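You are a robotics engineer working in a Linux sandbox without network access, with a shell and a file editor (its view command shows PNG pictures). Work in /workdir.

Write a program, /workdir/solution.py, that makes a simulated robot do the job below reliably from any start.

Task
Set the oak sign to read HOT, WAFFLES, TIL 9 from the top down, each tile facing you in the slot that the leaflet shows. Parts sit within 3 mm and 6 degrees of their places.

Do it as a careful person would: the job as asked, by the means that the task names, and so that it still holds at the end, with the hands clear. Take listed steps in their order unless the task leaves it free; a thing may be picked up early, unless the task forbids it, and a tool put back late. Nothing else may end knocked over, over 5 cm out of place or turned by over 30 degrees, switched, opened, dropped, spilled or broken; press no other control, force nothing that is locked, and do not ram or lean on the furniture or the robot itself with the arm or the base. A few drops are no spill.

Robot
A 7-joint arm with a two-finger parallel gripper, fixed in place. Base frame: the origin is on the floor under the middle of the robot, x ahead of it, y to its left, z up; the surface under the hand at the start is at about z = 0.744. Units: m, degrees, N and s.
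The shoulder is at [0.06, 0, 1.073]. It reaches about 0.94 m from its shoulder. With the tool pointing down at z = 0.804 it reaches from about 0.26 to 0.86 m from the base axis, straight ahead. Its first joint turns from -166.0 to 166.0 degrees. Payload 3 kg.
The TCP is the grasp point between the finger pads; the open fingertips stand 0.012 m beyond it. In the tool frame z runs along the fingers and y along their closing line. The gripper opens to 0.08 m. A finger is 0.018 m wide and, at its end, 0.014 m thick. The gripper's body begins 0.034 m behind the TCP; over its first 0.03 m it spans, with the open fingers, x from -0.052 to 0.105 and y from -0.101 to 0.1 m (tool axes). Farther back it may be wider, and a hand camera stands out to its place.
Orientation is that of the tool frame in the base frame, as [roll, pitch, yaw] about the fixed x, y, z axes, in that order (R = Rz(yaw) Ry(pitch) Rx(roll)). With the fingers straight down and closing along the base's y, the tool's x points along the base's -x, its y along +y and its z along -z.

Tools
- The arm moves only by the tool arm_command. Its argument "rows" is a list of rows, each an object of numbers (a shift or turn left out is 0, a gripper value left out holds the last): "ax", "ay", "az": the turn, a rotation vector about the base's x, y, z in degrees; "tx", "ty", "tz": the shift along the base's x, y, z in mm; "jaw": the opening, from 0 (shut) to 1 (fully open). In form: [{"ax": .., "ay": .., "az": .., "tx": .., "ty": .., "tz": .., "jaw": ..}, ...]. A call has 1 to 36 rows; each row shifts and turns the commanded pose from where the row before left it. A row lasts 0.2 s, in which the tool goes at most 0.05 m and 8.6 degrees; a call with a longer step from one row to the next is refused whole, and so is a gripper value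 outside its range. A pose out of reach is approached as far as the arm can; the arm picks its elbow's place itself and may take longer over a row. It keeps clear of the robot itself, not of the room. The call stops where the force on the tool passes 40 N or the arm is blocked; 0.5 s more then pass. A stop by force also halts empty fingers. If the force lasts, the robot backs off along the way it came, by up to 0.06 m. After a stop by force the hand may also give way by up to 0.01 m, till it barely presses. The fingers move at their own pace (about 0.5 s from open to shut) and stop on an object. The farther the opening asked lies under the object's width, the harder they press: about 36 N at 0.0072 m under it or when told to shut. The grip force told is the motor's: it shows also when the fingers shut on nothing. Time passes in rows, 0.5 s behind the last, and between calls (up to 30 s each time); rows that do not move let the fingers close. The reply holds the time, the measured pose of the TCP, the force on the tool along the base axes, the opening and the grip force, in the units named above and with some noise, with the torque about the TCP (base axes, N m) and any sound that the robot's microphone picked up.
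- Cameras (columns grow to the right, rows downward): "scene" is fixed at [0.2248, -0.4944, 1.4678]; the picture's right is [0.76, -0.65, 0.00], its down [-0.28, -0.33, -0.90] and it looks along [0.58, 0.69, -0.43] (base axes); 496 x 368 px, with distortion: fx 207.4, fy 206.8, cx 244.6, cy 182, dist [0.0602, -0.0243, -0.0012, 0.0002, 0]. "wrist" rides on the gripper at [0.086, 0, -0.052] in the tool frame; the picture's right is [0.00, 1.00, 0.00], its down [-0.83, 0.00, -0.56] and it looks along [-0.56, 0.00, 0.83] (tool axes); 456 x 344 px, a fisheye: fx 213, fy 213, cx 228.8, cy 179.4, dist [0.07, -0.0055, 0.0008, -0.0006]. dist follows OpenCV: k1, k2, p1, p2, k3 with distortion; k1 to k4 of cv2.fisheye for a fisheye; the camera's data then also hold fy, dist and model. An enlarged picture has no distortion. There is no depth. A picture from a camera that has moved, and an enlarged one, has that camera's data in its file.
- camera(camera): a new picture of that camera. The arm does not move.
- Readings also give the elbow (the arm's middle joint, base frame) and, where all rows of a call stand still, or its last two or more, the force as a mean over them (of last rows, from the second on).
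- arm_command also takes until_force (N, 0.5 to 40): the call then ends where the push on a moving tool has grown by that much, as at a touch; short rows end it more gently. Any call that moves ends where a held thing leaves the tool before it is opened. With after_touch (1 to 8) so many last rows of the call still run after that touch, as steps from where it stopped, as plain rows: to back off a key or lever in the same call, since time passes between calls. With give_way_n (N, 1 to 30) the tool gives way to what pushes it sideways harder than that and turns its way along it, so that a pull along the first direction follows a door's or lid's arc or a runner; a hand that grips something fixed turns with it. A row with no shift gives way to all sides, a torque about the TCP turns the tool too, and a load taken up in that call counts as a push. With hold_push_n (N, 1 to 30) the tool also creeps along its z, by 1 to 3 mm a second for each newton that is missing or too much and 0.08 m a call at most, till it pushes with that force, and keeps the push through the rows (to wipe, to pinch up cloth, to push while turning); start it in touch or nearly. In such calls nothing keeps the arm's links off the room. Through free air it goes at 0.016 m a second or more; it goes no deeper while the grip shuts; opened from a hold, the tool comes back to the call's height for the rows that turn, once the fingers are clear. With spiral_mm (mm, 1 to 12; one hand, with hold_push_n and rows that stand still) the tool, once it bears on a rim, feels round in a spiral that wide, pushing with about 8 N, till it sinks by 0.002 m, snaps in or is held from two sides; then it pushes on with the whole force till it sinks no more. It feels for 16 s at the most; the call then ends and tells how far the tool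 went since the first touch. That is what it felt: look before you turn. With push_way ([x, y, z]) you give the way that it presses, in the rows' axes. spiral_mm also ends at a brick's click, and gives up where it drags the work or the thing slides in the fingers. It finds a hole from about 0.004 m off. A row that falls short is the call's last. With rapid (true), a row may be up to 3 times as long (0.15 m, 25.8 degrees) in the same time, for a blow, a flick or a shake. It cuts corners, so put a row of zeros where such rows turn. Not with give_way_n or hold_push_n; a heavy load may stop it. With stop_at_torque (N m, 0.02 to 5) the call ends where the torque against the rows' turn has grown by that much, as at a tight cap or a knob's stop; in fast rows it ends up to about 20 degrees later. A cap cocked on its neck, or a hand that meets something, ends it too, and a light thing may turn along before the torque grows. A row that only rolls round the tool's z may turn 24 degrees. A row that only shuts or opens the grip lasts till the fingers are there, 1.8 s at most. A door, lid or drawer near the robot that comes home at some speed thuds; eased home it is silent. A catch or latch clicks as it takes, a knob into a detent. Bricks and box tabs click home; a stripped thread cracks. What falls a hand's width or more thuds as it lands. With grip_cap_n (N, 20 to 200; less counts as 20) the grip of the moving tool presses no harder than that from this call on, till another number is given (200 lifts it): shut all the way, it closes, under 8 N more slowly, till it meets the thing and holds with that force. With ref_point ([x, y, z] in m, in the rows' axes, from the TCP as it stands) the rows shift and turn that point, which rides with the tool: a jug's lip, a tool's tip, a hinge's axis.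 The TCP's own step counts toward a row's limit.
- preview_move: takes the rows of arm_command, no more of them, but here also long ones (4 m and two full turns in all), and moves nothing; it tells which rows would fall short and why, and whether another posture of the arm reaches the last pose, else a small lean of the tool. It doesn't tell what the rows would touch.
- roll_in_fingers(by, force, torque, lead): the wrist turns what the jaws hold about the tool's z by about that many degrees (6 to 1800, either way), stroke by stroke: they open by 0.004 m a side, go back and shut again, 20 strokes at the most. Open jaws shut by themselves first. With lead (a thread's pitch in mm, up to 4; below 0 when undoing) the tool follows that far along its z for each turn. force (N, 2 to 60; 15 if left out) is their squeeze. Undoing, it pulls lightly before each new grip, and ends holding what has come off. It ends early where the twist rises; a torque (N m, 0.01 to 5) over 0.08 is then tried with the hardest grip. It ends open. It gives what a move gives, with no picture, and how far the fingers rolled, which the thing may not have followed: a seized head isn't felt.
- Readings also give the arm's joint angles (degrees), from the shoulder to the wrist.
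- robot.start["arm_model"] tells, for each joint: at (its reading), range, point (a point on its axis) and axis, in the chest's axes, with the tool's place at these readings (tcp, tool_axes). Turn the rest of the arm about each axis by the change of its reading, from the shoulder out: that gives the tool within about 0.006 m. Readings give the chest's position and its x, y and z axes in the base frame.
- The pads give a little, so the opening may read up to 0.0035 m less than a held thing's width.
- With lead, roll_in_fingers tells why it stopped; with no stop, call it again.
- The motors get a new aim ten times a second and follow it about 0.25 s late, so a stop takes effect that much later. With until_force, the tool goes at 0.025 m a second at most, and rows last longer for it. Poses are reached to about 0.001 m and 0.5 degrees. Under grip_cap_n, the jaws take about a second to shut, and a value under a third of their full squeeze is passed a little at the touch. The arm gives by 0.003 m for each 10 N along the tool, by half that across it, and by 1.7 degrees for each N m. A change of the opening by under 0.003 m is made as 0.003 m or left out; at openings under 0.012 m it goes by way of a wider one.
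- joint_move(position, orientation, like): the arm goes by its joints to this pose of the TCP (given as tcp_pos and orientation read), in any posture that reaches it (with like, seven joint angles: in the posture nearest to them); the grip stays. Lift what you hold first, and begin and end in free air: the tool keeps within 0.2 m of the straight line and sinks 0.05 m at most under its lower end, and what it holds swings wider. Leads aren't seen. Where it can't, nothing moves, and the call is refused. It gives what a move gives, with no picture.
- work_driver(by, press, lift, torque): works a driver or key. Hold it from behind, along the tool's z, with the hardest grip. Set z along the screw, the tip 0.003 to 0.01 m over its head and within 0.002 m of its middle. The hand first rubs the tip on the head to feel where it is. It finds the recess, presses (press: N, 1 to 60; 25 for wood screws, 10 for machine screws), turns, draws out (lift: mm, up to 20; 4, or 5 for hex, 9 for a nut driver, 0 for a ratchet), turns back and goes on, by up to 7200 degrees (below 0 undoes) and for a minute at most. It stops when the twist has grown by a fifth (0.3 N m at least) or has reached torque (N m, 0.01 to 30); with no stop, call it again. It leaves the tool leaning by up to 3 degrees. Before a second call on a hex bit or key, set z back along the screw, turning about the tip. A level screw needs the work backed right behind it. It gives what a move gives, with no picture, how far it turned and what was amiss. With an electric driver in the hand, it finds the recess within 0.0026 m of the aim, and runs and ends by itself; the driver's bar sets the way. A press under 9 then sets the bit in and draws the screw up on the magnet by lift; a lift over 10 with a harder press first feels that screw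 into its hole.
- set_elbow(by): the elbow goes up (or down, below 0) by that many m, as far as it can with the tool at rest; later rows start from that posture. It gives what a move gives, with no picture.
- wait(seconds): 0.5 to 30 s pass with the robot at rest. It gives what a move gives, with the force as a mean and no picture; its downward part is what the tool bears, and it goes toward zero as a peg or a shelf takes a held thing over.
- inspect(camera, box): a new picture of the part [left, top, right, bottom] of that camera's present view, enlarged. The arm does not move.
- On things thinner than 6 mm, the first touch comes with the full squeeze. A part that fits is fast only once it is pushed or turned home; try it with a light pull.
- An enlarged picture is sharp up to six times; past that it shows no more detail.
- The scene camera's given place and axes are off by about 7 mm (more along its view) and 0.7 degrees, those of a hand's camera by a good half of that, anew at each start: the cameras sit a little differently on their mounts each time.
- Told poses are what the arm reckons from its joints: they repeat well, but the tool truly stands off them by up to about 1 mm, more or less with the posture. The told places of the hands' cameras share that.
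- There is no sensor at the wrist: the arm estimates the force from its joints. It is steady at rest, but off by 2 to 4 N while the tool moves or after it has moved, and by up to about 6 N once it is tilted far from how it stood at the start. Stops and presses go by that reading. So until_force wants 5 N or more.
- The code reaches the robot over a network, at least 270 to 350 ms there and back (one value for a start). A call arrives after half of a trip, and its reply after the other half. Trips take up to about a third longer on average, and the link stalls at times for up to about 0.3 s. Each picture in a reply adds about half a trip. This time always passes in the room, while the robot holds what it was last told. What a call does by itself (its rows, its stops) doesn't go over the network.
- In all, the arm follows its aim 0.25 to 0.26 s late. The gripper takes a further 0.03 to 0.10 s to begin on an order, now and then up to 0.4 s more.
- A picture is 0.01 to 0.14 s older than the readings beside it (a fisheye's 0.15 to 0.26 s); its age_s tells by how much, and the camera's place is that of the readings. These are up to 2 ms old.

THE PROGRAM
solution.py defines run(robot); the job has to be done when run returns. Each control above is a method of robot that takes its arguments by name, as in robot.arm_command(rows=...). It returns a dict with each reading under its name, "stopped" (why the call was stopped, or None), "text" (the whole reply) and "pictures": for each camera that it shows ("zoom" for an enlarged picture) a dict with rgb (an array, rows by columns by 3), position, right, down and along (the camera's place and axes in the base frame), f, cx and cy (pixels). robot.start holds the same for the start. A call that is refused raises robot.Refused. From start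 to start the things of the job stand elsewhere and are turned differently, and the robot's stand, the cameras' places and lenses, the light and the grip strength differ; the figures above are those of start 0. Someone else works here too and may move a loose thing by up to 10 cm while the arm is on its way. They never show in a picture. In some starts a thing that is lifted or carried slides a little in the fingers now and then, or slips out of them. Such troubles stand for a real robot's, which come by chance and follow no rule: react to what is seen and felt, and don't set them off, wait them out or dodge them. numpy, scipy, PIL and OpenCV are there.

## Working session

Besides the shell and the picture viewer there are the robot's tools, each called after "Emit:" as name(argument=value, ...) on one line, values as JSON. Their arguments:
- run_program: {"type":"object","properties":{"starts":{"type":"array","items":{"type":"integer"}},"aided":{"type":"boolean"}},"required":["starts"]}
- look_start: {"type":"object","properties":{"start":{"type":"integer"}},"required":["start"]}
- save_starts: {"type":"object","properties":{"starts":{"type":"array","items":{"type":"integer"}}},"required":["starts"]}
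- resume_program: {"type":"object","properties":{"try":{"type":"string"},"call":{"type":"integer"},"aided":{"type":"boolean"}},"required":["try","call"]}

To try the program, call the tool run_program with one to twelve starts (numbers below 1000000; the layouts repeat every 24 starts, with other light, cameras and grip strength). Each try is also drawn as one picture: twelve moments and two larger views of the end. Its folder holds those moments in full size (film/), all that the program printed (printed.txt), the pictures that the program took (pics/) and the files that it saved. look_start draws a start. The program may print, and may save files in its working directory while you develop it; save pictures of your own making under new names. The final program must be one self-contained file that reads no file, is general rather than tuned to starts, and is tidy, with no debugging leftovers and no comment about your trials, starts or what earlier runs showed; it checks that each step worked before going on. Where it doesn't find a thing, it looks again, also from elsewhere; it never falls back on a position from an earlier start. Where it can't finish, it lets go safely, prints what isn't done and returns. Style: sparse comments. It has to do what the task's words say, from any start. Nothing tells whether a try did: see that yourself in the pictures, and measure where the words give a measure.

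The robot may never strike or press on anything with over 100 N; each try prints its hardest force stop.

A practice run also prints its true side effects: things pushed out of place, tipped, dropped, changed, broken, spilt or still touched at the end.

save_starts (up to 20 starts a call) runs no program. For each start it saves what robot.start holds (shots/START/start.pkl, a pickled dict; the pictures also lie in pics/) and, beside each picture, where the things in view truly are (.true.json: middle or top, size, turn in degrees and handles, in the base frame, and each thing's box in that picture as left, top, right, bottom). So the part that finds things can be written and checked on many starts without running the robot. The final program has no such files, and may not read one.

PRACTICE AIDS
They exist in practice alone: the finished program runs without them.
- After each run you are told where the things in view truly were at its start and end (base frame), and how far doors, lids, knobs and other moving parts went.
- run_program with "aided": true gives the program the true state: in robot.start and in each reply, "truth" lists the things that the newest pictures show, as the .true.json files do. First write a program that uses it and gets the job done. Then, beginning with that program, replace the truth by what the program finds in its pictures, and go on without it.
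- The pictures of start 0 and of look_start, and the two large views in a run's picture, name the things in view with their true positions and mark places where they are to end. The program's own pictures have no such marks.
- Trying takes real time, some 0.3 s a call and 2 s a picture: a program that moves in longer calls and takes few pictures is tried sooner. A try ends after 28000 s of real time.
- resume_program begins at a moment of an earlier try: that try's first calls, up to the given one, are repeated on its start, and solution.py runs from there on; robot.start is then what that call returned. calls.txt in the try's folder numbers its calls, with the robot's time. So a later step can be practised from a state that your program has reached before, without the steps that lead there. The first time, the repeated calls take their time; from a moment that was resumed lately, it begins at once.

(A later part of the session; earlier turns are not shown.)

Emit:
run_program(starts=[0,2,3,4,12,16,18,30,46,23], aided=true)

```text
start 0: the program ran to its end; ended at 647 s after 327 calls; force stops 0; side effects: none; picture: runs/016_start0/film.png
truly, at the start (base frame, m): oak sign stand middle [0.747, 0.021, 0.796], turned -27.0 degrees; letter a tile middle [0.765, -0.311, 0.779], turned 105.0 degrees; letter e tile middle [0.75, -0.257, 0.779], turned 105.0 degrees; letter f tile middle [0.736, -0.203, 0.779], turned 105.0 degrees; letter f tile middle [0.832, -0.293, 0.779], turned 105.0 degrees; letter h tile middle [0.818, -0.239, 0.779], turned 105.0 degrees; letter i tile middle [0.804, -0.185, 0.779], turned 105.0 degrees; letter l tile middle [0.9, -0.276, 0.779], turned 105.0 degrees; letter l tile middle [0.886, -0.221, 0.779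], turned 105.0 degrees; letter o tile middle [0.585, 0.258, 0.779], turned 84.0 degrees; letter s tile middle [0.596, 0.37, 0.779], turned 84.0 degrees; letter t tile middle [0.655, 0.251, 0.779], turned 84.0 degrees; letter t tile middle [0.66, 0.307, 0.779], turned 84.0 degrees; letter w tile middle [0.666, 0.363, 0.779], turned 84.0 degrees; number nine tile middle [0.73, 0.3, 0.779], turned 84.0 degrees; waffle sign leaflet middle [0.387, 0.153, 0.877], turned 96.0 degrees
truly, at the end (base frame, m): oak sign stand middle [0.747, 0.021, 0.796], turned -27.0 degrees; letter a tile middle [0.663, 0.05, 0.823], turned -27.0 degrees; letter e tile middle [0.82, -0.029, 0.823], turned -27.0 degrees; letter f tile middle [0.741, 0.01, 0.823], turned -27.0 degrees; letter f tile middle [0.702, 0.03, 0.823], turned -27.0 degrees; letter h tile middle [0.724, 0.075, 0.865], turned -27.0 degrees; letter i tile middle [0.679, -0.014, 0.781], turned -27.0 degrees; letter l tile middle [0.78, -0.01, 0.823], turned -27.0 degrees; letter l tile middle [0.718, -0.034, 0.781], turned -27.0 degrees; letter o tile middle [0.764, 0.055, 0.865], turned -27.0 degrees; letter s tile middle [0.859, -0.049, 0.823], turned -27.0 degrees; letter t tile middle [0.64, 0.006, 0.781], turned -27.0 degrees; letter t tile middle [0.803, 0.035, 0.865], turned -27.0 degrees; letter w tile middle [0.624, 0.071, 0.823], turned -27.0 degrees; number nine tile middle [0.797, -0.074, 0.781], turned -27.0 degrees; number six tile middle [0.724, 0.244, 0.779], turned 84.0 degrees
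Trying again: a tile slipped out of the fingers.

start 2: the program ran to its end; ended at 546 s after 250 calls; force stops 0; side effects: none; picture: runs/016_start2/film.png
truly, at the start (base frame, m): oak sign stand middle [0.671, -0.229, 0.801], turned -98.0 degrees; letter a tile middle [0.566, -0.568, 0.784], turned 75.0 degrees; letter e tile middle [0.581, -0.514, 0.784], turned 75.0 degrees; letter f tile middle [0.595, -0.46, 0.784], turned 75.0 degrees; letter f tile middle [0.634, -0.587, 0.784], turned 75.0 degrees; letter h tile middle [0.648, -0.533, 0.784], turned 75.0 degrees; letter i tile middle [0.663, -0.479, 0.784], turned 75.0 degrees; letter l tile middle [0.701, -0.605, 0.784], turned 75.0 degrees; letter l tile middle [0.716, -0.551, 0.784], turned 75.0 degrees; letter o tile middle [0.625, 0.054, 0.784], turned 104.0 degrees; letter s tile middle [0.598, 0.163, 0.784], turned 104.0 degrees; letter t tile middle [0.693, 0.071, 0.784], turned 104.0 degrees; letter t tile middle [0.679, 0.126, 0.784], turned 104.0 degrees; letter w tile middle [0.666, 0.18, 0.784], turned 104.0 degrees; number nine tile middle [0.747, 0.143, 0.784], turned 104.0 degrees; waffle sign leaflet middle [0.403, 0.097, 0.882], turned 85.0 degrees
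truly, at the end (base frame, m): oak sign stand middle [0.671, -0.229, 0.801], turned -98.0 degrees; letter a tile middle [0.672, -0.14, 0.828], turned -98.0 degrees; letter e tile middle [0.647, -0.315, 0.828], turned -99.0 degrees; letter f tile middle [0.659, -0.227, 0.828], turned -98.0 degrees; letter f tile middle [0.665, -0.183, 0.828], turned -98.0 degrees; letter h tile middle [0.715, -0.191, 0.87], turned -99.0 degrees; letter i tile middle [0.616, -0.177, 0.786], turned -98.0 degrees; letter l tile middle [0.653, -0.27, 0.828], turned -98.0 degrees; letter l tile middle [0.61, -0.22, 0.786], turned -98.0 degrees; letter o tile middle [0.709, -0.235, 0.87], turned -98.0 degrees; letter s tile middle [0.64, -0.358, 0.828], turned -98.0 degrees; letter t tile middle [0.703, -0.278, 0.87], turned -98.0 degrees; letter t tile middle [0.622, -0.133, 0.786], turned -98.0 degrees; letter w tile middle [0.678, -0.097, 0.828], turned -98.0 degrees; number nine tile middle [0.597, -0.307, 0.786], turned -98.0 degrees; letter p tile middle [0.611, 0.109, 0.784], turned 104.0 degrees

start 3: the program ran to its end; ended at 564 s after 307 calls; force stops 0; side effects: none; picture: runs/016_start3/film.png
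truly, at the start (base frame, m): oak sign stand middle [0.57, 0.518, 0.79], turned 105.0 degrees; letter a tile middle [0.74, 0.11, 0.774], turned 161.0 degrees; letter e tile middle [0.687, 0.128, 0.774], turned 161.0 degrees; letter f tile middle [0.634, 0.146, 0.774], turned 161.0 degrees; letter f tile middle [0.763, 0.176, 0.774], turned 161.0 degrees; letter h tile middle [0.71, 0.194, 0.774], turned 161.0 degrees; letter i tile middle [0.657, 0.212, 0.774], turned 161.0 degrees; letter l tile middle [0.786, 0.242, 0.774], turned 161.0 degrees; letter l tile middle [0.733, 0.26, 0.774], turned 161.0 degrees; letter o tile middle [0.325, 0.618, 0.774], turned 158.0 degrees; letter s tile middle [0.221, 0.66, 0.774], turned 158.0 degrees; letter t tile middle [0.351, 0.683, 0.774], turned 158.0 degrees; letter t tile middle [0.299, 0.704, 0.774], turned 158.0 degrees; letter w tile middle [0.247, 0.725, 0.774], turned 158.0 degrees; number nine tile middle [0.325, 0.769, 0.774], turned 158.0 degrees; waffle sign leaflet middle [0.15, 0.49, 0.871], turned 128.0 degrees
truly, at the end (base frame, m): oak sign stand middle [0.555, 0.51, 0.79], turned 112.0 degrees; letter a tile middle [0.598, 0.433, 0.818], turned 112.0 degrees; letter e tile middle [0.533, 0.597, 0.818], turned 112.0 degrees; letter f tile middle [0.566, 0.514, 0.818], turned 112.0 degrees; letter f tile middle [0.582, 0.473, 0.818], turned 112.0 degrees; letter h tile middle [0.536, 0.456, 0.86], turned 112.0 degrees; letter i tile middle [0.629, 0.492, 0.776], turned 112.0 degrees; letter l tile middle [0.55, 0.555, 0.818], turned 112.0 degrees; letter l tile middle [0.613, 0.534, 0.776], turned 112.0 degrees; letter o tile middle [0.52, 0.496, 0.86], turned 112.0 degrees; letter s tile middle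 [0.517, 0.637, 0.818], turned 112.0 degrees; letter t tile middle [0.645, 0.451, 0.776], turned 111.0 degrees; letter t tile middle [0.504, 0.537, 0.86], turned 112.0 degrees; letter w tile middle [0.614, 0.392, 0.818], turned 112.0 degrees; number nine tile middle [0.58, 0.615, 0.776], turned 112.0 degrees; letter m tile middle [0.68, 0.279, 0.774], turned 161.0 degrees

start 4: the program ran to its end; ended at 610 s after 294 calls; force stops 0; side effects: ls s is still touched; picture: runs/016_start4/film.png
truly, at the start (base frame, m): oak sign stand middle [0.339, 0.665, 0.785], turned -127.0 degrees; letter a tile middle [0.169, 0.868, 0.769], turned -57.0 degrees; letter e tile middle [0.199, 0.821, 0.769], turned -57.0 degrees; letter f tile middle [0.229, 0.773, 0.769], turned -57.0 degrees; letter f tile middle [0.11, 0.83, 0.769], turned -57.0 degrees; letter h tile middle [0.14, 0.783, 0.769], turned -57.0 degrees; letter i tile middle [0.17, 0.736, 0.769], turned -57.0 degrees; letter l tile middle [0.051, 0.792, 0.769], turned -57.0 degrees; letter l tile middle [0.081, 0.745, 0.769], turned -57.0 degrees; letter o tile middle [0.606, 0.575, 0.769], turned -79.0 degrees; letter s tile middle [0.628, 0.465, 0.769], turned -79.0 degrees; letter t tile middle [0.538, 0.561, 0.769], turned -79.0 degrees; letter t tile middle [0.549, 0.506, 0.769], turned -79.0 degrees; letter w tile middle [0.56, 0.451, 0.769], turned -79.0 degrees; number nine tile middle [0.48, 0.493, 0.769], turned -79.0 degrees; letter m tile middle [0.111, 0.698, 0.769], turned -57.0 degrees
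truly, at the end (base frame, m): oak sign stand middle [0.334, 0.628, 0.785], turned -119.0 degrees; letter a tile middle [0.367, 0.71, 0.813], turned -119.0 degrees; letter e tile middle [0.281, 0.557, 0.813], turned -119.0 degrees; letter f tile middle [0.323, 0.633, 0.813], turned -119.0 degrees; letter f tile middle [0.345, 0.672, 0.813], turned -119.0 degrees; letter h tile middle [0.389, 0.648, 0.855], turned -119.0 degrees; letter i tile middle [0.132, 0.637, 0.769], turned -84.0 degrees; letter l tile middle [0.303, 0.595, 0.813], turned -119.0 degrees; letter l tile middle [0.057, 0.687, 0.769], turned -84.0 degrees; letter o tile middle [0.367, 0.609, 0.855], turned -119.0 degrees; letter s tile middle [0.412, 0.456, 0.777], turned 161.0 degrees; letter t tile middle [0.346, 0.57, 0.855], turned -119.0 degrees; letter t tile middle [0.549, 0.506, 0.769], turned -79.0 degrees; letter w tile middle [0.56, 0.451, 0.769], turned -79.0 degrees; number nine tile middle [0.48, 0.493, 0.769], turned -79.0 degrees; number six tile middle [0.469, 0.548, 0.769], turned -79.0 degrees
Trying again: there is no free place to lay the tile.
Trying again: there is no free place to lay the tile.
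Trying again: there is no free place to lay the tile.
Trying again: there is no free place to lay the tile.
Trying again: there is no free place to lay the tile.
Trying again: there is no free place to lay the tile.
Trying again: there is no free place to lay the tile.
Trying again: there is no free place to lay the tile.
Trying again: there is no free place to lay the tile.
Trying again: there is no free place to lay the tile.
Trying again: there is no free place to lay the tile.
Trying again: there is no free place to lay the tile.
Trying again: there is no free place to lay the tile.
Trying again: there is no free place to lay the tile.
Trying again: there is no free place to lay the tile.
Stopped: there is no free place to lay the tile.
Not done: W in row 2, slot 1.
Not done: S in row 2, slot 7.
Not done: T in row 3, slot 2.
Not done: I in row 3, slot 3.
Not done: L in row 3, slot 4.
Not done: 9 in row 3, slot 6.

start 12: the program ran to its end; ended at 1059 s after 479 calls; force stops 1, the hardest at 73 N; side effects: none; picture: runs/016_start12/film.png
truly, at the start (base frame, m): oak sign stand middle [0.795, -0.059, 0.792], turned 93.0 degrees; letter a tile middle [0.655, -0.452, 0.776], turned 116.0 degrees; letter e tile middle [0.63, -0.402, 0.776], turned 116.0 degrees; letter f tile middle [0.605, -0.352, 0.776], turned 116.0 degrees; letter f tile middle [0.717, -0.421, 0.776], turned 116.0 degrees; letter h tile middle [0.693, -0.371, 0.776], turned 116.0 degrees; letter i tile middle [0.668, -0.321, 0.776], turned 116.0 degrees; letter l tile middle [0.78, -0.39, 0.776], turned 116.0 degrees; letter l tile middle [0.755, -0.34, 0.776], turned 116.0 degrees; letter o tile middle [0.74, 0.176, 0.776], turned 119.0 degrees; letter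 s tile middle [0.686, 0.274, 0.776], turned 119.0 degrees; letter t tile middle [0.801, 0.209, 0.776], turned 119.0 degrees; letter t tile middle [0.774, 0.258, 0.776], turned 119.0 degrees; letter w tile middle [0.747, 0.307, 0.776], turned 119.0 degrees; number nine tile middle [0.836, 0.292, 0.776], turned 119.0 degrees; waffle sign leaflet middle [0.514, 0.173, 0.873], turned 106.0 degrees
truly, at the end (base frame, m): oak sign stand middle [0.794, -0.063, 0.792], turned 93.0 degrees; letter a tile middle [0.809, -0.15, 0.82], turned 93.0 degrees; letter e tile middle [0.802, 0.025, 0.82], turned 91.0 degrees; letter f tile middle [0.805, -0.063, 0.82], turned 93.0 degrees; letter f tile middle [0.807, -0.106, 0.82], turned 93.0 degrees; letter h tile middle [0.758, -0.109, 0.862], turned 92.0 degrees; letter i tile middle [0.858, -0.104, 0.778], turned 93.0 degrees; letter l tile middle [0.571, -0.168, 0.744], turned 60.0 degrees; letter l tile middle [0.803, -0.019, 0.82], turned 93.0 degrees; letter o tile middle [0.756, -0.065, 0.862], turned 93.0 degrees; letter s tile middle [0.8, 0.069, 0.82], turned 93.0 degrees; letter t tile middle [0.754, -0.021, 0.862], turned 93.0 degrees; letter t tile middle [0.86, -0.148, 0.778], turned 93.0 degrees; letter w tile middle [0.811, -0.193, 0.82], turned 93.0 degrees; number nine tile middle [0.852, 0.028, 0.778], turned 93.0 degrees; letter m tile middle [0.73, -0.29, 0.776], turned 116.0 degrees
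Trying again: the arm was stopped on its way (stopped in row 26: the arm was blocked; the commanded pose is now the measured one).
Trying again: the arm was stopped on its way (stopped in row 31: the force on the tool passed its limit at 73 N (the readings are from after the stop); the commanded pose is now the measured one).
A dropped L could not be picked up.
Not done: L in row 3, slot 4.

start 16: the program ran to its end; ended at 791 s after 399 calls; force stops 3, the hardest at 40 N; side effects: none; picture: runs/016_start16/film.png
truly, at the start (base frame, m): oak sign stand middle [0.586, 0.588, 0.796], turned 46.0 degrees; letter a tile middle [0.679, 0.252, 0.779], turned 104.0 degrees; letter e tile middle [0.665, 0.307, 0.779], turned 104.0 degrees; letter f tile middle [0.652, 0.361, 0.779], turned 104.0 degrees; letter f tile middle [0.747, 0.269, 0.779], turned 104.0 degrees; letter h tile middle [0.733, 0.324, 0.779], turned 104.0 degrees; letter i tile middle [0.72, 0.378, 0.779], turned 104.0 degrees; letter l tile middle [0.815, 0.286, 0.779], turned 104.0 degrees; letter l tile middle [0.801, 0.34, 0.779], turned 104.0 degrees; letter o tile middle [0.328, 0.645, 0.779], turned 130.0 degrees; letter s tile middle [0.257, 0.731, 0.779], turned 130.0 degrees; letter t tile middle [0.382, 0.69, 0.779], turned 130.0 degrees; letter t tile middle [0.346, 0.733, 0.779], turned 130.0 degrees; letter w tile middle [0.311, 0.776, 0.779], turned 130.0 degrees; number nine tile middle [0.4, 0.778, 0.779], turned 130.0 degrees; waffle sign leaflet middle [0.216, 0.453, 0.877], turned 144.0 degrees
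truly, at the end (base frame, m): oak sign stand middle [0.603, 0.566, 0.796], turned 35.0 degrees; letter a tile middle [0.533, 0.502, 0.828], turned 35.0 degrees; letter e tile middle [0.682, 0.607, 0.823], turned 35.0 degrees; letter f tile middle [0.61, 0.556, 0.823], turned 35.0 degrees; letter f tile middle [0.568, 0.527, 0.828], turned 35.0 degrees; letter h tile middle [0.54, 0.568, 0.87], turned 35.0 degrees; letter i tile middle [0.603, 0.49, 0.781], turned 35.0 degrees; letter l tile middle [0.639, 0.515, 0.781], turned 36.0 degrees; letter l tile middle [0.645, 0.581, 0.823], turned 35.0 degrees; letter o tile middle [0.581, 0.597, 0.865], turned 35.0 degrees; letter s tile middle [0.717, 0.632, 0.823], turned 35.0 degrees; letter t tile middle [0.512, 0.445, 0.767], turned 127.0 degrees; letter t tile middle [0.617, 0.622, 0.865], turned 35.0 degrees; letter w tile middle [0.433, 0.473, 0.747], turned 57.0 degrees; number nine tile middle [0.711, 0.566, 0.781], turned 35.0 degrees; number six tile middle [0.438, 0.728, 0.779], turned 127.0 degrees
Trying again: the fingers did not find what they were to hold.
A dropped I could not be picked up.
Not done: I in row 3, slot 3.

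start 18: the program ran to its end; ended at 695 s after 353 calls; force stops 0; side effects: none; picture: runs/016_start18/film.png
truly, at the start (base frame, m): oak sign stand middle [0.706, 0.46, 0.796], turned 21.0 degrees; letter a tile middle [0.849, 0.087, 0.78], turned 167.0 degrees; letter e tile middle [0.794, 0.099, 0.78], turned 167.0 degrees; letter f tile middle [0.739, 0.111, 0.78], turned 167.0 degrees; letter f tile middle [0.864, 0.155, 0.78], turned 167.0 degrees; letter h tile middle [0.809, 0.167, 0.78], turned 167.0 degrees; letter i tile middle [0.755, 0.18, 0.78], turned 167.0 degrees; letter l tile middle [0.879, 0.223, 0.78], turned 167.0 degrees; letter l tile middle [0.825, 0.236, 0.78], turned 167.0 degrees; letter o tile middle [0.439, 0.565, 0.78], turned 114.0 degrees; letter s tile middle [0.393, 0.667, 0.78], turned 114.0 degrees; letter t tile middle [0.503, 0.594, 0.78], turned 114.0 degrees; letter t tile middle [0.48, 0.645, 0.78], turned 114.0 degrees; letter w tile middle [0.457, 0.696, 0.78], turned 114.0 degrees; number nine tile middle [0.544, 0.674, 0.78], turned 114.0 degrees; waffle sign leaflet middle [0.311, 0.366, 0.877], turned 147.0 degrees
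truly, at the end (base frame, m): oak sign stand middle [0.677, 0.395, 0.796], turned -6.0 degrees; letter a tile middle [0.587, 0.391, 0.824], turned -6.0 degrees; letter e tile middle [0.763, 0.374, 0.824], turned -5.0 degrees; letter f tile middle [0.675, 0.383, 0.824], turned -6.0 degrees; letter f tile middle [0.631, 0.387, 0.824], turned -6.0 degrees; letter h tile middle [0.63, 0.437, 0.871], turned -6.0 degrees; letter i tile middle [0.627, 0.337, 0.782], turned -5.0 degrees; letter l tile middle [0.719, 0.378, 0.824], turned -5.0 degrees; letter l tile middle [0.671, 0.332, 0.782], turned -6.0 degrees; letter o tile middle [0.676, 0.433, 0.87], turned -6.0 degrees; letter s tile middle [0.807, 0.37, 0.824], turned -6.0 degrees; letter t tile middle [0.583, 0.342, 0.782], turned -6.0 degrees; letter t tile middle [0.724, 0.428, 0.866], turned -6.0 degrees; letter w tile middle [0.544, 0.396, 0.824], turned -5.0 degrees; number nine tile middle [0.758, 0.324, 0.782], turned -6.0 degrees; number six tile middle [0.567, 0.617, 0.78], turned 112.0 degrees
Trying again: the fingers did not find what they were to hold.
Trying again: the arm was stopped on its way (stopped in row 4: the held thing left the tool; the commanded pose is now the measured one).

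start 30: the program ran to its end; ended at 565 s after 296 calls; force stops 0; side effects: none; picture: runs/016_start30/film.png
truly, at the start (base frame, m): oak sign stand middle [0.58, 0.545, 0.791], turned -127.0 degrees; letter a tile middle [0.729, 0.218, 0.774], turned 123.0 degrees; letter e tile middle [0.699, 0.266, 0.774], turned 123.0 degrees; letter f tile middle [0.668, 0.313, 0.774], turned 123.0 degrees; letter f tile middle [0.788, 0.256, 0.774], turned 123.0 degrees; letter h tile middle [0.758, 0.303, 0.774], turned 123.0 degrees; letter i tile middle [0.727, 0.35, 0.774], turned 123.0 degrees; letter l tile middle [0.847, 0.294, 0.774], turned 123.0 degrees; letter l tile middle [0.817, 0.341, 0.774], turned 123.0 degrees; letter o tile middle [0.372, 0.658, 0.774], turned 157.0 degrees; letter s tile middle [0.269, 0.702, 0.774], turned 157.0 degrees; letter t tile middle [0.399, 0.723, 0.774], turned 157.0 degrees; letter t tile middle [0.348, 0.744, 0.774], turned 157.0 degrees; letter w tile middle [0.296, 0.766, 0.774], turned 157.0 degrees; number nine tile middle [0.375, 0.809, 0.774], turned 157.0 degrees; waffle sign leaflet middle [0.164, 0.579, 0.872], turned 136.0 degrees
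truly, at the end (base frame, m): oak sign stand middle [0.563, 0.53, 0.791], turned -125.0 degrees; letter a tile middle [0.603, 0.609, 0.818], turned -125.0 degrees; letter e tile middle [0.503, 0.466, 0.818], turned -125.0 degrees; letter f tile middle [0.553, 0.537, 0.818], turned -125.0 degrees; letter f tile middle [0.577, 0.573, 0.818], turned -125.0 degrees; letter h tile middle [0.618, 0.545, 0.86], turned -125.0 degrees; letter i tile middle [0.537, 0.603, 0.776], turned -125.0 degrees; letter l tile middle [0.528, 0.502, 0.818], turned -125.0 degrees; letter l tile middle [0.512, 0.566, 0.776], turned -125.0 degrees; letter o tile middle [0.594, 0.509, 0.86], turned -125.0 degrees; letter s tile middle [0.478, 0.429, 0.818], turned -125.0 degrees; letter t tile middle [0.562, 0.639, 0.776], turned -125.0 degrees; letter t tile middle [0.569, 0.473, 0.86], turned -125.0 degrees; letter w tile middle [0.628, 0.645, 0.818], turned -125.0 degrees; number nine tile middle [0.462, 0.494, 0.776], turned -125.0 degrees; letter m tile middle [0.789, 0.382, 0.774], turned 119.0 degrees

start 46: the program ran to its end; ended at 925 s after 398 calls; force stops 0; side effects: none; picture: runs/016_start46/film.png
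truly, at the start (base frame, m): oak sign stand middle [0.801, -0.136, 0.784], turned -15.0 degrees; letter a tile middle [0.461, -0.478, 0.767], turned 49.0 degrees; letter e tile middle [0.498, -0.436, 0.767], turned 49.0 degrees; letter f tile middle [0.535, -0.394, 0.767], turned 49.0 degrees; letter f tile middle [0.514, -0.524, 0.767], turned 49.0 degrees; letter h tile middle [0.551, -0.482, 0.767], turned 49.0 degrees; letter i tile middle [0.588, -0.44, 0.767], turned 49.0 degrees; letter l tile middle [0.566, -0.571, 0.767], turned 49.0 degrees; letter l tile middle [0.603, -0.529, 0.767], turned 49.0 degrees; letter o tile middle [0.704, 0.042, 0.767], turned 101.0 degrees; letter s tile middle [0.683, 0.152, 0.767], turned 101.0 degrees; letter t tile middle [0.772, 0.055, 0.767], turned 101.0 degrees; letter t tile middle [0.762, 0.11, 0.767], turned 101.0 degrees; letter w tile middle [0.752, 0.165, 0.767], turned 101.0 degrees; number nine tile middle [0.831, 0.123, 0.767], turned 101.0 degrees; waffle sign leaflet middle [0.435, 0.062, 0.864], turned 73.0 degrees
truly, at the end (base frame, m): oak sign stand middle [0.783, -0.128, 0.784], turned -15.0 degrees; letter a tile middle [0.696, -0.117, 0.811], turned -15.0 degrees; letter e tile middle [0.865, -0.163, 0.811], turned -15.0 degrees; letter f tile middle [0.78, -0.14, 0.811], turned -15.0 degrees; letter f tile middle [0.738, -0.128, 0.811], turned -15.0 degrees; letter h tile middle [0.751, -0.08, 0.853], turned -15.0 degrees; letter i tile middle [0.725, -0.177, 0.769], turned -16.0 degrees; letter l tile middle [0.822, -0.151, 0.811], turned -15.0 degrees; letter l tile middle [0.767, -0.188, 0.769], turned -16.0 degrees; letter o tile middle [0.793, -0.092, 0.853], turned -15.0 degrees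; letter s tile middle [0.907, -0.174, 0.811], turned -15.0 degrees; letter t tile middle [0.835, -0.104, 0.853], turned -15.0 degrees; letter t tile middle [0.683, -0.165, 0.769], turned -15.0 degrees; letter w tile middle [0.654, -0.105, 0.811], turned -15.0 degrees; number nine tile middle [0.852, -0.212, 0.769], turned -15.0 degrees; number six tile middle [0.841, 0.076, 0.767], turned 104.0 degrees
A dropped I could not be picked up.
Not done: I in row 3, slot 3.

start 23: the program ran to its end; ended at 1251 s after 595 calls; force stops 33, the hardest at 77 N; side effects: ls a is still touched; picture: runs/016_start23/film.png
truly, at the start (base frame, m): oak sign stand middle [0.817, -0.025, 0.798], turned 5.0 degrees; letter a tile middle [0.572, -0.319, 0.781], turned 87.0 degrees; letter e tile middle [0.575, -0.263, 0.781], turned 87.0 degrees; letter f tile middle [0.578, -0.207, 0.781], turned 87.0 degrees; letter f tile middle [0.642, -0.323, 0.781], turned 87.0 degrees; letter h tile middle [0.645, -0.267, 0.781], turned 87.0 degrees; letter i tile middle [0.648, -0.211, 0.781], turned 87.0 degrees; letter l tile middle [0.711, -0.327, 0.781], turned 87.0 degrees; letter l tile middle [0.715, -0.272, 0.781], turned 87.0 degrees; letter o tile middle [0.58, 0.139, 0.781], turned 78.0 degrees; letter s tile middle [0.603, 0.249, 0.781], turned 78.0 degrees; letter t tile middle [0.649, 0.125, 0.781], turned 78.0 degrees; letter t tile middle [0.66, 0.18, 0.781], turned 78.0 degrees; letter w tile middle [0.671, 0.235, 0.781], turned 78.0 degrees; number nine tile middle [0.729, 0.166, 0.781], turned 78.0 degrees; waffle sign leaflet middle [0.393, 0.229, 0.878], turned 89.0 degrees
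truly, at the end (base frame, m): oak sign stand middle [0.764, -0.033, 0.798], turned 10.0 degrees; letter a tile middle [0.678, -0.061, 0.884], turned 10.0 degrees; letter e tile middle [0.853, -0.028, 0.825], turned 10.0 degrees; letter f tile middle [0.585, -0.247, 0.783], turned 179.0 degrees; letter f tile middle [0.681, -0.061, 0.825], turned 10.0 degrees; letter h tile middle [0.696, -0.012, 0.853], turned -123.0 degrees; letter i tile middle [0.649, -0.211, 0.781], turned 87.0 degrees; letter l tile middle [0.767, -0.045, 0.825], turned 11.0 degrees; letter l tile middle [0.715, -0.271, 0.781], turned 87.0 degrees; letter o tile middle [0.66, 0.18, 0.781], turned -102.0 degrees; letter s tile middle [0.896, -0.02, 0.825], turned 10.0 degrees; letter t tile middle [0.649, 0.125, 0.781], turned 79.0 degrees; letter t tile middle [0.757, 0.005, 0.867], turned 11.0 degrees; letter w tile middle [0.637, -0.068, 0.825], turned 10.0 degrees; number nine tile middle [0.728, 0.166, 0.781], turned 79.0 degrees; letter m tile middle [0.718, -0.216, 0.781], turned 87.0 degrees
easured one).
Trying again: the arm was stopped on its way (stopped in row 6: the force on the tool passed its limit at 40 N (the readings are from after the stop); the commanded pose is now the measured one).
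Trying again: the arm was stopped on its way (stopped in row 6: the force on the tool passed its limit at 51 N (the readings are from after the stop); the commanded pose is now the measured one).
Trying again: the arm was stopped on its way (stopped in row 6: the force on the tool passed its limit at 60 N (the readings are from after the stop); the commanded pose is now the measured one).
Trying again: the arm was stopped on its way (stopped in row 6: the force on the tool passed its limit at 57 N (the readings are from after the stop); the commanded pose is now the measured one).
Trying again: the arm was stopped on its way (stopped in row 6: the force on the tool passed its limit at 65 N (the readings are from after the stop); the commanded pose is now the measured one).
Trying again: the arm was stopped on its way (stopped in row 6: the force on the tool passed its limit at 52 N (the readings are from after the stop); the commanded pose is now the measured one).
Trying again: the tile cannot be brought to its slot as it is held.
A dropped O was not found.
Trying again: the arm was stopped on its way (stopped in row 6: the force on the tool passed its limit at 50 N (the readings are from after the stop); the commanded pose is now the measured one).
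Trying again: the arm was stopped on its way (stopped in row 6: the force on the tool passed its limit at 40 N (the readings are from after the stop); the commanded pose is now the measured one).
Trying again: the arm was stopped on its way (stopped in row 6: the force on the tool passed its limit at 40 N (the readings are from after the stop); the commanded pose is now the measured one).
Trying again: the arm was stopped on its way (stopped in row 6: the force on the tool passed its limit at 51 N (the readings are from after the stop); the commanded pose is now the measured one).
Stopped: the arm was stopped on its way (stopped in row 6: the force on the tool passed its limit at 53 N (the readings are from after the stop); the commanded pose is now the measured one).
Not done: H in row 1, slot 3.
Not done: O in row 1, slot 4.
Not done: A in row 2, slot 2.
Not done: F in row 2, slot 4.
Not done: T in row 3, slot 2.
Not done: I in row 3, slot 3.
Not done: L in row 3, slot 4.
Not done: 9 in row 3, slot 6.
```

```bash
cd /workdir && cat > sm.sh <<'E'
# usage: sm.sh run start [pattern]
grep -E "${3:-STOP|TROUBLE|CRASH|SLIDE|LOOSE|LAID|UNSEATED|REFUSED|False}" runs/$(printf %03d $1)_start$2/out.txt | sed -E 's/stopped in row ([0-9]+): /r\1 /; s/; the commanded.*//; s/the force on the tool changed by as much as was asked/touch/; s/\(the readings.*//; s/ +/ /g' | cut -c1-${4:-210}
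E
for s in 3 4 12 16 18 30 46 23; do echo "== $s"; sh sm.sh 16 $s "SLIDE|mv slide<.* [0-9]{2} t|mv slide<.* [4-9] t|take<slide.*STOP" | sed -E 's/J \[[^]]*\]//; s/slide<arrange<[a-z<>]*//'; done
```

```text
== 3
[47] mv  12 t=129.6 err [ 0.9 1.9 -0.2] [ 0.1 -0.2 -0.9] F [5.2, 7.0, 1.9] w 0.0514  
[51] slide SLIDE stand grip [ 0. 50. 96.] goal (533.5,482.6,737.6,114.1) got (534.6,487.3,737.5,108.6) 0.9s
[57] mv  8 t=149.9 err [ 0.1 -0.2 0.5] [-0.1 0.1 0.2] F [0.4, 0.1, 1.5] w 0.007  
[61] slide SLIDE rack grip [-54.3 0. 56.9] goal (298.7,689.1,737.6,130.9) got (296.3,687.4,737.3,134.3) 0.5s
[290] mv  8 t=531.8 err [-0. -0.2 0.4] [ 0.1 0.3 -0.1] F [-0.7, 0.9, 1.5] w 0.007  
[294] slide SLIDE rack grip [ 0. 70. 57.] goal (299.2,704.6,737.7,158.0) got (302.4,703.0,737.4,154.7) 0.3s
[301] mv  8 t=551.7 err [-1.8 -3.7 -4.2] [-0.1 0.3 1.3] F [-4.1, -7.7, 1.5] w 0.0518  
[307] slide SLIDE stand grip [-130. 50. 96.] goal (569.5,518.6,737.6,105.1) got (554.5,510.8,737.4,111.5) 2.3s
== 4
[26] mv  12 t=69.3 err [-0.5 3.3 -1.4] [ 0.1 -0. -0.5] F [1.7, 7.2, 1.0] w 0.0504  
[30] slide SLIDE stand grip [130. 50. 96.] goal (327.2,617.4,732.8,-117.6) got (334.6,627.8,732.5,-119.0) 0.9s
[81] mv  20 t=188.2 err [ 0.3 -0.2 0.2] [ 0.3 -0.1 -0. ] F [1.0, 2.6, 0.2] w 0.0069  
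[86] slide SLIDE rack grip [-56. 0. 57.] goal (125.9,693.0,732.8,95.6) got (126.4,694.0,732.3,96.0) 0.5s
== 12
[34] mv  12 t=96.6 err [ 0.2 -1.5 -2. ] [-0.2 0.1 0.4] F [2.6, -5.0, -0.4] w 0.0502  
[40] slide SLIDE stand grip [-66. 50. 96.] goal (746.7,-59.4,739.6,74.8) got (744.8,-61.9,739.4,76.0) 1.9s
[46] mv  13 t=129.4 err [-0. 0.2 0.4] [-0.1 -0.1 -0.2] F [0.8, -1.4, -0.2] w 0.007  
[50] slide SLIDE rack grip [56. 0. 57.] goal (729.1,302.7,739.5,145.8) got (728.8,299.3,739.3,142.4) 0.5s
[461] mv  8 t=1023.6 err [ 0.8 -0. 0.6] [ 0.3 0.3 -0. ] F [0.0, -0.8, 1.5] w 0.007  
[465] slide SLIDE rack grip [ 0. 70. 57.] goal (773.0,257.4,739.3,118.9) got (770.8,261.2,739.4,121.9) 0.4s
[472] mv  16 t=1046.3 err [-2.3 -2.8 -4.6] [ 0.4 0.1 -0.3] F [-3.1, -6.0, -2.8] w 0.0499  
[479] slide SLIDE stand grip [-130. 50. 96.] goal (794.7,-59.4,739.6,92.8) got (793.5,-62.8,739.6,92.4) 2.1s
== 16
[38] slide SLIDE stand grip [-130. 50. 96.] goal (526.4,587.7,744.0,18.8) got (591.2,602.9,743.8,40.7) 0.9s
[44] mv  15 t=116.9 err [ 43. -20.6 0.3] [ 0.2 -0.1 11.7] F [-0.1, -0.5, 0.9] w 0.03  STOP r6 the held thing left the tool
[48] slide SLIDE stand grip [-130. 50. 96.] goal (531.2,590.9,743.8,22.7) got (615.9,631.3,743.7,38.5) 0.9s
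[54] mv  15 t=140.4 err [ 2.6 -0.5 -2.3] [ 0.2 -0.2 1.4] F [5.0, -1.3, 1.4] w 0.056  
[58] slide SLIDE stand grip [-130. 50. 96.] goal (543.9,571.3,743.7,11.5) got (562.9,616.5,743.5,26.7) 0.9s
[63] mv grip<take<slide 1 t=159.0 err [-0.1 -1. 0.4] [-0.2 0.1 0. ] F [-1.9, -2.7, 1.6] w 0.0501  STOP r1 the force on the tool passed its limit at 40 N 
[64] mv  12 t=162.3 err [-1.2 2.1 -3.8] [0.3 0.1 1.3] F [1.1, 5.3, -2.2] w 0.0559  
[68] slide SLIDE stand grip [-3.1 50. 95.6] goal (550.9,544.5,743.5,-0.3) got (567.7,549.5,743.6,13.1) 0.8s
[74] mv  14 t=185.0 err [ 0. -0.1 0.2] [-0. 0.1 0.1] F [-0.8, -0.3, 0.4] w 0.007  
[78] slide SLIDE rack grip [-54.3 70. 56.9] goal (316.9,688.6,743.9,102.6) got (313.3,691.6,743.6,105.5) 0.5s
[99] mv  12 t=233.5 err [-0.1 -0.3 0.4] [0.2 0.1 0.3] F [1.3, 0.7, 0.3] w 0.007  
[103] slide SLIDE rack grip [-56. 0. 57.] goal (704.0,308.8,743.9,76.7) got (701.0,309.2,743.6,79.9) 0.5s
[306] mv  4 t=579.2 err [0.2 0.1 0.6] [ 0. -0.2 -0.1] F [-0.9, -0.5, 4.0] w 0.007  
[310] slide SLIDE rack grip [56. 0. 57.] goal (733.2,322.7,743.8,103.9) got (731.0,319.9,743.6,100.5) 0.3s
[352] mv  11 t=682.6 err [-0.1 -0.4 0.6] [ 0.1 0.1 -0. ] F [-1.5, -0.5, 1.1] w 0.007  
[356] slide SLIDE rack grip [ 0. 70. 57.] goal (347.0,734.0,743.5,129.4) got (348.7,731.8,743.7,126.2) 0.3s
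[363] mv  10 t=703.4 err [-2.5 -2.9 -4.1] [-0.2 0.5 -1.9] F [-8.7, -7.4, 0.2] w 0.0587  
[369] slide SLIDE stand grip [-130. 50. 96.] goal (586.1,588.5,744.0,45.8) got (619.3,563.7,743.7,32.2) 1.9s
[375] slide SLIDE stand grip [-130. 50. 96.] goal (586.1,588.5,744.0,45.8) got (618.8,563.6,743.6,32.1) 2.1s
[381] slide SLIDE stand grip [-130. 50. 96.] goal (586.1,588.5,744.0,45.8) got (618.9,563.7,743.8,32.1) 2.0s
[387] slide SLIDE stand grip [-130. 50. 96.] goal (586.1,588.5,744.0,45.8) got (618.7,563.7,743.8,32.1) 2.0s
[393] mv  6 t=778.4 err [ 5.5 -2. -0.7] [ 0.2 -0.4 -1.6] F [12.9, 2.7, 1.2] w 0.0532  
[399] slide SLIDE stand grip [-130. 50. 96.] goal (586.1,588.5,744.0,45.8) got (602.3,565.8,743.9,35.0) 2.1s
== 18
[31] mv  13 t=88.3 err [ 2.5 -1.9 -2.6] [ 0. -0.1 0.6] F [4.7, -1.3, 0.9] w 0.0513  
[35] slide SLIDE stand grip [-130. 50. 96.] goal (658.2,472.8,744.8,3.1) got (669.0,483.4,744.6,7.8) 0.9s
[41] mv  16 t=109.7 err [-2. 2. -5.8] [0.3 0.2 1.1] F [2.8, 5.9, -4.6] w 0.0524  
[45] slide SLIDE stand grip [-3.1 50. 95.6] goal (681.0,399.4,744.6,-19.2) got (675.5,402.4,744.2,-12.4) 1.0s
[51] mv  15 t=131.7 err [0.7 0.3 0.2] [ 0.1 -0. 0.1] F [1.8, -0.1, 0.8] w 0.007  
[55] slide SLIDE rack grip [-56. 70. 57.] goal (435.6,614.9,744.8,87.3) got (433.6,618.2,744.5,90.5) 0.5s
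[111] mv  16 t=258.1 err [-0.1 0.2 0.2] [0. 0.1 0.1] F [-0.6, -0.8, 1.5] w 0.0066  
[115] slide SLIDE rack grip [ 0. 0. 57.] goal (734.7,138.1,744.8,167.4) got (736.6,138.0,744.5,165.1) 0.6s
[330] mv  12 t=650.0 err [0.4 0.1 0.1] [-0. 0.1 0. ] F [-3.5, 0.4, 1.3] w 0.007  
[334] slide SLIDE rack grip [ 0. 70. 57.] goal (479.8,646.2,744.5,114.4) got (481.5,643.9,744.6,111.6) 0.3s
[340] mv  16 t=671.2 err [-1. 0.3 0.6] [-0.1 0. -0.2] F [-1.2, -1.3, 0.5] w 0.007  
[344] slide SLIDE rack grip [ 56. -70. 57.] goal (809.8,169.2,744.4,167.2) got (803.8,167.2,744.7,163.9) 0.3s
[351] mv  8 t=691.1 err [-3.7 0.8 -2.1] [ 0. 0.4 -1.9] F [-11.0, -0.4, 0.2] w 0.0655  
== 30
[36] mv  19 t=103.2 err [-1.1 1.9 -2.6] [ 0.2 -0. -0.5] F [-0.6, 6.7, -0.1] w 0.0526  
[40] slide SLIDE stand grip [130. 50. 96.] goal (568.1,460.7,738.6,-100.7) got (589.3,474.6,738.3,-108.8) 0.8s
[46] mv  26 t=128.3 err [ 0.1 0.1 -0.2] [-0. 0.2 -0.4] F [-4.3, -1.7, -0.1] w 0.007  
[50] slide SLIDE rack grip [-56. 70. 57.] goal (437.5,654.6,738.6,-176.0) got (434.6,653.3,738.2,-175.2) 0.5s
[70] mv  19 t=170.5 err [ 0.1 0. -0.1] [ 0.1 0.1 -0.1] F [-1.2, 2.8, 0.1] w 0.007  
[74] slide SLIDE rack grip [ 0. 70. 57.] goal (712.8,227.6,738.6,149.2) got (715.5,227.4,738.3,146.1) 0.5s
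[256] mv  20 t=487.3 err [-0. 0.5 0.1] [-0.2 -0.1 -0. ] F [-3.4, -2.0, -0.5] w 0.007  
[260] slide SLIDE rack grip [56. 0. 57.] goal (757.8,300.7,738.3,122.1) got (756.0,298.9,738.4,118.7) 0.4s
[281] mv  28 t=537.1 err [-0.6 0.3 0.3] [0.2 0.1 0. ] F [-1.2, -1.6, 0.9] w 0.007  
[285] slide SLIDE rack grip [ 0. 70. 57.] goal (348.9,745.5,738.4,156.7) got (352.0,743.8,738.3,153.3) 0.3s
[292] mv  17 t=558.3 err [-1.5 -3.6 -5.1] [-0.2 0.1 0.7] F [-5.1, -9.7, 1.4] w 0.0506  
[296] slide SLIDE stand grip [130. 50. 96.] goal (580.1,544.7,738.6,-127.7) got (563.0,530.7,738.2,-125.1) 1.0s
== 46
[35] mv  16 t=96.9 err [ 3.3 -2.6 0.3] [-0.2 -0.3 -0.5] F [9.8, -7.2, -4.4] w 0.0499  
[39] slide SLIDE stand grip [-130. 50. 96.] goal (728.8,-100.1,731.2,-15.4) got (754.6,-109.9,730.8,-16.0) 0.9s
[46] mv  8 t=123.7 err [ 0.3 -0.2 0.1] [-0. 0.1 0.1] F [0.8, -1.8, 0.8] w 0.0066  
[50] slide SLIDE rack grip [ 0. 0. 57.] goal (746.9,140.1,731.2,100.6) got (747.7,138.7,730.7,100.7) 0.5s
[377] mv  8 t=876.9 err [-0.4 0.1 0.2] [ 0.3 0.2 -0.1] F [-0.9, 2.2, 0.7] w 0.007  
[381] slide SLIDE rack grip [ 0. 70. 57.] goal (760.2,109.0,731.0,100.9) got (758.9,113.2,731.1,103.8) 0.4s
[388] mv  12 t=897.1 err [-4. 3.4 -2.5] [0. 0.4 0. ] F [-9.7, 6.0, 1.2] w 0.0499  
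[398] slide SLIDE stand grip [-130. 50. 96.] goal (800.8,-136.1,731.2,-15.4) got (783.5,-128.8,730.9,-15.5) 5.3s
== 23
[32] mv  16 t=88.4 err [ 2.2 -1. -0.7] [ 0. -0.1 -0.7] F [9.3, -1.2, 0.4] w 0.0502  
[36] slide SLIDE stand grip [-130. 50. 96.] goal (732.8,-12.8,745.0,4.7) got (717.1,-15.8,744.5,3.6) 0.8s
```

```bash
cd /workdir && for s in 0 4 12 46; do echo "== $s"; sh sm.sh 16 $s "STOP.*(blocked|limit|left)|TROUBLE|CRASH|LOOSE|LAID|UNSEATED|REFUSED|False" | uniq -w 40 | sed -E 's/err .* F/F/'; done; echo; grep -h check_seated runs/016_start{0,2,3,4,12,30,46}/out.txt | awk '{print $(NF-1)}' | sort | tr '\n' ' '
```

```text
== 0
[74] mv move<travel<go 23 t=172.0 F [-0.4, -1.6, -0.2] w 0.0 J [ 16 27 10 120 -9 34 -52] STOP r1 the held thing left the tool
[74] TROUBLE in insert a tile slipped out of the fingers
[81] dark_spots LOOSE [[594.6 112.6 748.4] [579.6 252.6 767.1] [749.6 112.6 748.4]] 0.1s
[88] find_tile LOOSE [593.7 110.4 751.5] normal [-6.8 3.5 -6.5] up [-4. -9.1 -0.8] 0.46 1.0s
[94] find_tile LOOSE [585.1 257.5 779.1] normal [ 9.9 -1.1 0.1] up [-0.1 -0. 10. ] 0.85 1.0s
== 4
[44] insert stand 3 1 -> True UNSEATED 0.2s
[50] dark_spots LOOSE [[227.6 359.5 737.8] [117.6 464.5 737.8] [372.6 614.5 841.8]] 0.1s
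[57] find_tile LOOSE [186.1 288.4 746.8] normal [ 7.3 -1.2 6.7] up [-3.6 -9.1 2.2] 0.00 1.0s
[65] find_tile LOOSE [116.3 373.7 747.9] normal [-4.4 -2.2 8.7] up [-4.2 -8.1 -4.1] 0.24 1.0s
[72] find_tile LOOSE [367.3 609.3 854. ] normal [ 8.7 -4.8 0.1] up [-0.1 0. 10. ] 0.97 0.9s
[198] insert stand 13 1 -> True UNSEATED 0.3s
[204] dark_spots LOOSE [[265.4 523.8 799.8] [370.4 643.8 799.8] [160.4 363.8 737.8]] 0.1s
[212] find_tile LOOSE [261. 518. 822.3] normal [ 8.6 -5.2 -0. ] up [ -0. 0. -10.] 0.56 1.0s
[212] loose_grasp LOOSE at [ 0. -0. 15.] closing [-0. 10. 0.] polar [ 68.8 0.6 0.8 -10. 0.1 -0. ] open 19 1.4s
[223] lay_down LAID [411.7 467.9 767. ] 0.1s
[230] dark_spots LOOSE [[416.7 482.9 737.8] [436.7 622.9 737.8] [396.7 217.9 737.8]] 0.1s
[237] find_tile LOOSE [380.3 488.3 743.2] normal [-0.9 3.7 -9.3] up [-4.5 -8.4 -2.9] 0.00 1.0s
[243] find_tile LOOSE [433.8 623.5 744.8] normal [-5.9 3.3 7.4] up [5.6 8.2 0.8] 0.33 1.0s
[249] find_tile LOOSE [330.9 224.4 769.6] normal [-5.9 -7.3 3.4] up [ 6. -6.8 -4.1] 0.24 0.9s
[255] dark_spots LOOSE [[421.7 482.9 737.8] [436.7 622.9 737.8] [221.7 607.9 737.8]] 0.7s
[262] find_tile LOOSE [413.9 472.8 736.3] normal [-0. -0. 10.] up [-4.9 -8.7 -0. ] 0.84 1.6s
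[262] loose_grasp LOOSE at [ 0. 10. 29.5] closing [ 3.1 -0. 9.5] polar [ 53.2 0.6 0.7 -64.7 0. -0. ] open 78 0.8s
[271] lay_down LAID [413. 447.9 755.7] 0.1s
[277] dark_spots LOOSE [[433. 602.9 737.8] [418. 472.9 737.8] [418. 197.9 737.8]] 0.1s
[283] find_tile LOOSE [424.7 590.3 765.3] normal [ 4.3 8.3 -3.6] up [-2.6 -2.7 -9.3] 0.00 1.0s
[289] find_tile LOOSE [413. 456.3 736.3] normal [-0. 0. 10.] up [-3.3 -9.4 0. ] 0.95 1.0s
[289] loose_grasp LOOSE at [ 7. 10. 29.5] closing [ 3.1 -0. 9.5] polar [ 51.6 0.6 0.7 -52.9 -0. 0. ] open 78 0.8s
[294] TROUBLE in lay_down there is no free place to lay the tile
== 12
[107] insert stand 11 1 -> True UNSEATED 0.3s
[116] dark_spots LOOSE [[765.1 -23.1 806.5] [670.1 61.9 744.6] [670.1 226.9 744.6]] 0.1s
[124] find_tile LOOSE [766.4 -21.9 827.7] normal [-9.9 1.4 0.9] up [ -0.9 -0.1 -10. ] 0.62 1.0s
[124] loose_grasp LOOSE at [ 0.1 0.6 28.1] closing [10. 0. 0.] polar [-1.8 0.7 0.8 -6.3 0.5 15. ] open 50 2.3s
[134] lay_down LAID [ 541.5 -122.5 762.3] 0.4s
[140] dark_spots LOOSE [[ 536.5 -127.5 744.6] [ 681.5 62.5 744.6] [ 641.5 -112.5 744.6]] 0.1s
[144] mv move<travel<go 29 t=332.9 F [-1.3, -1.1, 0.1] w 0.0801 J [ 42 31 -60 136 47 37 1] STOP r26 the arm was blocked
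[151] dark_spots LOOSE [[ 536.5 -127.5 744.6] [ 641.5 -112.5 744.6] [ 681.5 72.5 744.6]] 0.1s
[158] find_tile LOOSE [ 540.4 -120.2 743.1] normal [ 0. 0. 10.] up [-4.7 -8.8 0. ] 0.99 0.8s
[158] loose_grasp LOOSE at [ 0. 12.8 35. ] closing [10. 0. -0.] polar [ -14.7 0.5 0.8 -283.6 26.2 -6.4] open 50 0.8s
[167] lay_down LAID [ 537.3 -125.5 745.8] 0.3s
[173] dark_spots LOOSE [[ 537.3 -125.5 744.6] [ 682.3 74.5 744.6] [ 657.3 -40.5 744.6]] 0.1s
[181] find_tile LOOSE [ 538.6 -123.2 743.1] normal [ 0. 0. 10.] up [-5.1 -8.6 0. ] 0.99 0.9s
[181] loose_grasp LOOSE at [ 0. 12.8 35. ] closing [-10. -0. -0.] polar [ -15.1 0.5 0.8 -105.3 26. -7.1] open 50 0.9s
[190] lay_down LAID [ 535.2 -126.9 745.6] 0.3s
[197] dark_spots LOOSE [[ 535.2 -126.9 744.6] [ 660.2 -36.9 744.6] [ 640.2 -116.9 744.6]] 0.1s
[204] find_tile LOOSE [ 536.1 -124.3 743.1] normal [ 0. 0. 10.] up [-5. -8.7 0. ] 0.99 0.9s
[204] loose_grasp LOOSE at [ 0. 12.8 46. ] closing [10. 0. -0.] polar [ -16.5 0.5 0.8 -283.2 26.3 -6.2] open 50 0.7s
[213] lay_down LAID [ 552.1 -162.7 746. ] 0.4s
[219] dark_spots LOOSE [[ 552.1 -162.7 744.6] [ 657.1 -42.7 744.6] [ 637.1 -127.7 744.6]] 0.1s
[228] find_tile LOOSE [ 553.6 -160.5 743.1] normal [-0. 0. 10.] up [-5. -8.6 0. ] 0.99 1.0s
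[228] loose_grasp LOOSE at [ 0. 11.9 29.5] closing [ -0. 0. -10.] polar [ -18. 0.5 0.8 -192.2 -3.2 -14.7] open 71 0.8s
[237] lay_down LAID [ 553.8 -160. 745.8] 0.5s
[243] dark_spots LOOSE [[ 553.8 -160. 744.6] [ 658.8 -40. 744.6] [ 643.8 -105. 744.6]] 0.1s
[251] find_tile LOOSE [ 555.6 -158.1 743.1] normal [-0. 0. 10.] up [-4.9 -8.7 0. ] 1.00 1.0s
[251] loose_grasp LOOSE at [-7. 11.9 29.5] closing [-0. 0. 10.] polar [-17.5 0.5 0.8 -11.9 -3.1 -14.7] open 71 0.9s
[261] lay_down LAID [ 549.1 -154.5 746. ] 0.5s
[267] dark_spots LOOSE [[ 549.1 -154.5 744.6] [ 659.1 -39.5 744.6] [ 639.1 -119.5 744.6]] 0.1s
[273] find_tile LOOSE [ 550.4 -151.7 743.1] normal [ 0. 0. 10.] up [-5. -8.7 0. ] 0.99 0.9s
[273] loose_grasp LOOSE at [-7. 11.9 29.5] closing [ -0. -0. -10.] polar [ -17. 0.5 0.8 -193. -3.4 -14.6] open 71 0.9s
[274] mv move<travel<go 31 t=669.8 F [0.1, -0.7, 0.0] w 0.0707 J [-149 -19 139 143 39 11 -14] STOP r31 the force on the tool passed its limit at 73 N 
[281] dark_spots LOOSE [[ 549.1 -153.9 744.6] [ 659.1 -38.9 744.6] [ 644.1 -103.9 744.6]] 0.1s
[288] find_tile LOOSE [ 550.2 -152.3 743.1] normal [ 0. 0. 10.] up [-5. -8.7 0. ] 1.00 0.9s
[288] loose_grasp LOOSE at [ 0. 12.8 46. ] closing [10. 0. 0.] polar [ -19.1 0.5 0.8 -280.8 26.5 -5. ] open 50 0.8s
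[298] lay_down LAID [ 568.1 -166.5 745.6] 0.4s
[304] dark_spots LOOSE [[ 568.1 -166.5 744.6] [ 658.1 -41.5 744.6] [ 643.1 -106.5 744.6]] 0.1s
[312] find_tile LOOSE [ 570.6 -167.8 743.1] normal [ 0. -0. 10.] up [-8.6 5.1 0. ] 0.99 1.0s
[312] loose_grasp LOOSE at [-0. 12.8 35. ] closing [10. 0. -0.] polar [-18.1 0.5 0.8 -12.4 -5.8 -26.4] open 50 0.9s
== 46
[152] insert stand 9 1 -> True UNSEATED 0.2s
[159] dark_spots LOOSE [[ 713.3 -107. 798.1] [ 703.3 38. 736.2]] 0.1s
[167] find_tile LOOSE [ 709.2 -109.4 809.9] normal [ 2.7 9.6 -0.1] up [ 0. 0.1 10. ] 0.92 1.0s
[191] insert stand 13 1 -> True UNSEATED 0.4s
[198] dark_spots LOOSE [[ 878.9 -156.9 798.2] [1068.9 18.1 736.2] [ 713.9 38.1 736.2]] 0.1s
[205] find_tile LOOSE [ 878.4 -156.4 809.9] normal [2.8 9.6 0.1] up [ 0. -0.1 10. ] 0.86 0.9s
[321] insert stand 16 1 -> True UNSEATED 0.2s
[328] dark_spots LOOSE [[ 699.3 -145.3 756.2] [ 669.3 -75.3 798.2] [ 794.3 -110.3 798.2]] 0.1s
[336] find_tile LOOSE [ 699.6 -140.9 759.5] normal [-3.2 -0.9 9.4] up [-9.2 2.5 -2.9] 0.20 1.0s
[343] find_tile LOOSE [707.2 -90.3 796.7] normal [-0. -0. 10.] up [ 9.6 -2.8 0. ] 0.29 0.9s
[349] find_tile LOOSE [ 772. -107.7 800.5] normal [2.8 3.3 9. ] up [ 9.5 -2.6 -1.9] 0.49 0.9s
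[355] dark_spots LOOSE [[ 699.3 -145.3 756.2] [ 759.3 -100.3 798.2] [ 589.3 -35.3 736.2]] 0.7s
[363] find_tile LOOSE [ 699.3 -139.7 760.8] normal [ 2.6 1.8 -9.5] up [ 9.3 -3. 2. ] 0.22 1.6s
[370] find_tile LOOSE [727.1 -95.2 792.9] normal [0.4 1.8 9.8] up [-9.6 2.8 -0.1] 0.51 0.9s
[370] loose_grasp LOOSE None 1.4s

0.28 0.28 0.48 0.48 0.51 0.52 0.54 0.60 0.62 0.62 0.62 0.63 0.67 0.67 0.68 0.68 0.68 0.69 0.69 0.70 0.70 0.71 0.71 0.73 0.74 0.75 0.76 0.76 0.77 0.77 0.77 0.78 0.78 0.80 0.81 0.81 0.81 0.83 0.83 0.84 0.84 0.85 0.86 0.88 0.88 0.88 0.89 0.89 0.90 0.90 0.90 0.90 0.92 0.93 0.94 0.94 0.94 0.94 0.94 0.94 0.95 0.95 0.95 0.95 0.95 0.96 0.96 0.96 0.96 0.96 0.97 0.97 0.97 0.98 0.98 0.98 0.98 0.98 0.98 0.98 0.98 0.98 0.98 0.98 0.99 0.99 1.00 1.00 1.00 1.00 1.00 1.00 1.00 
```

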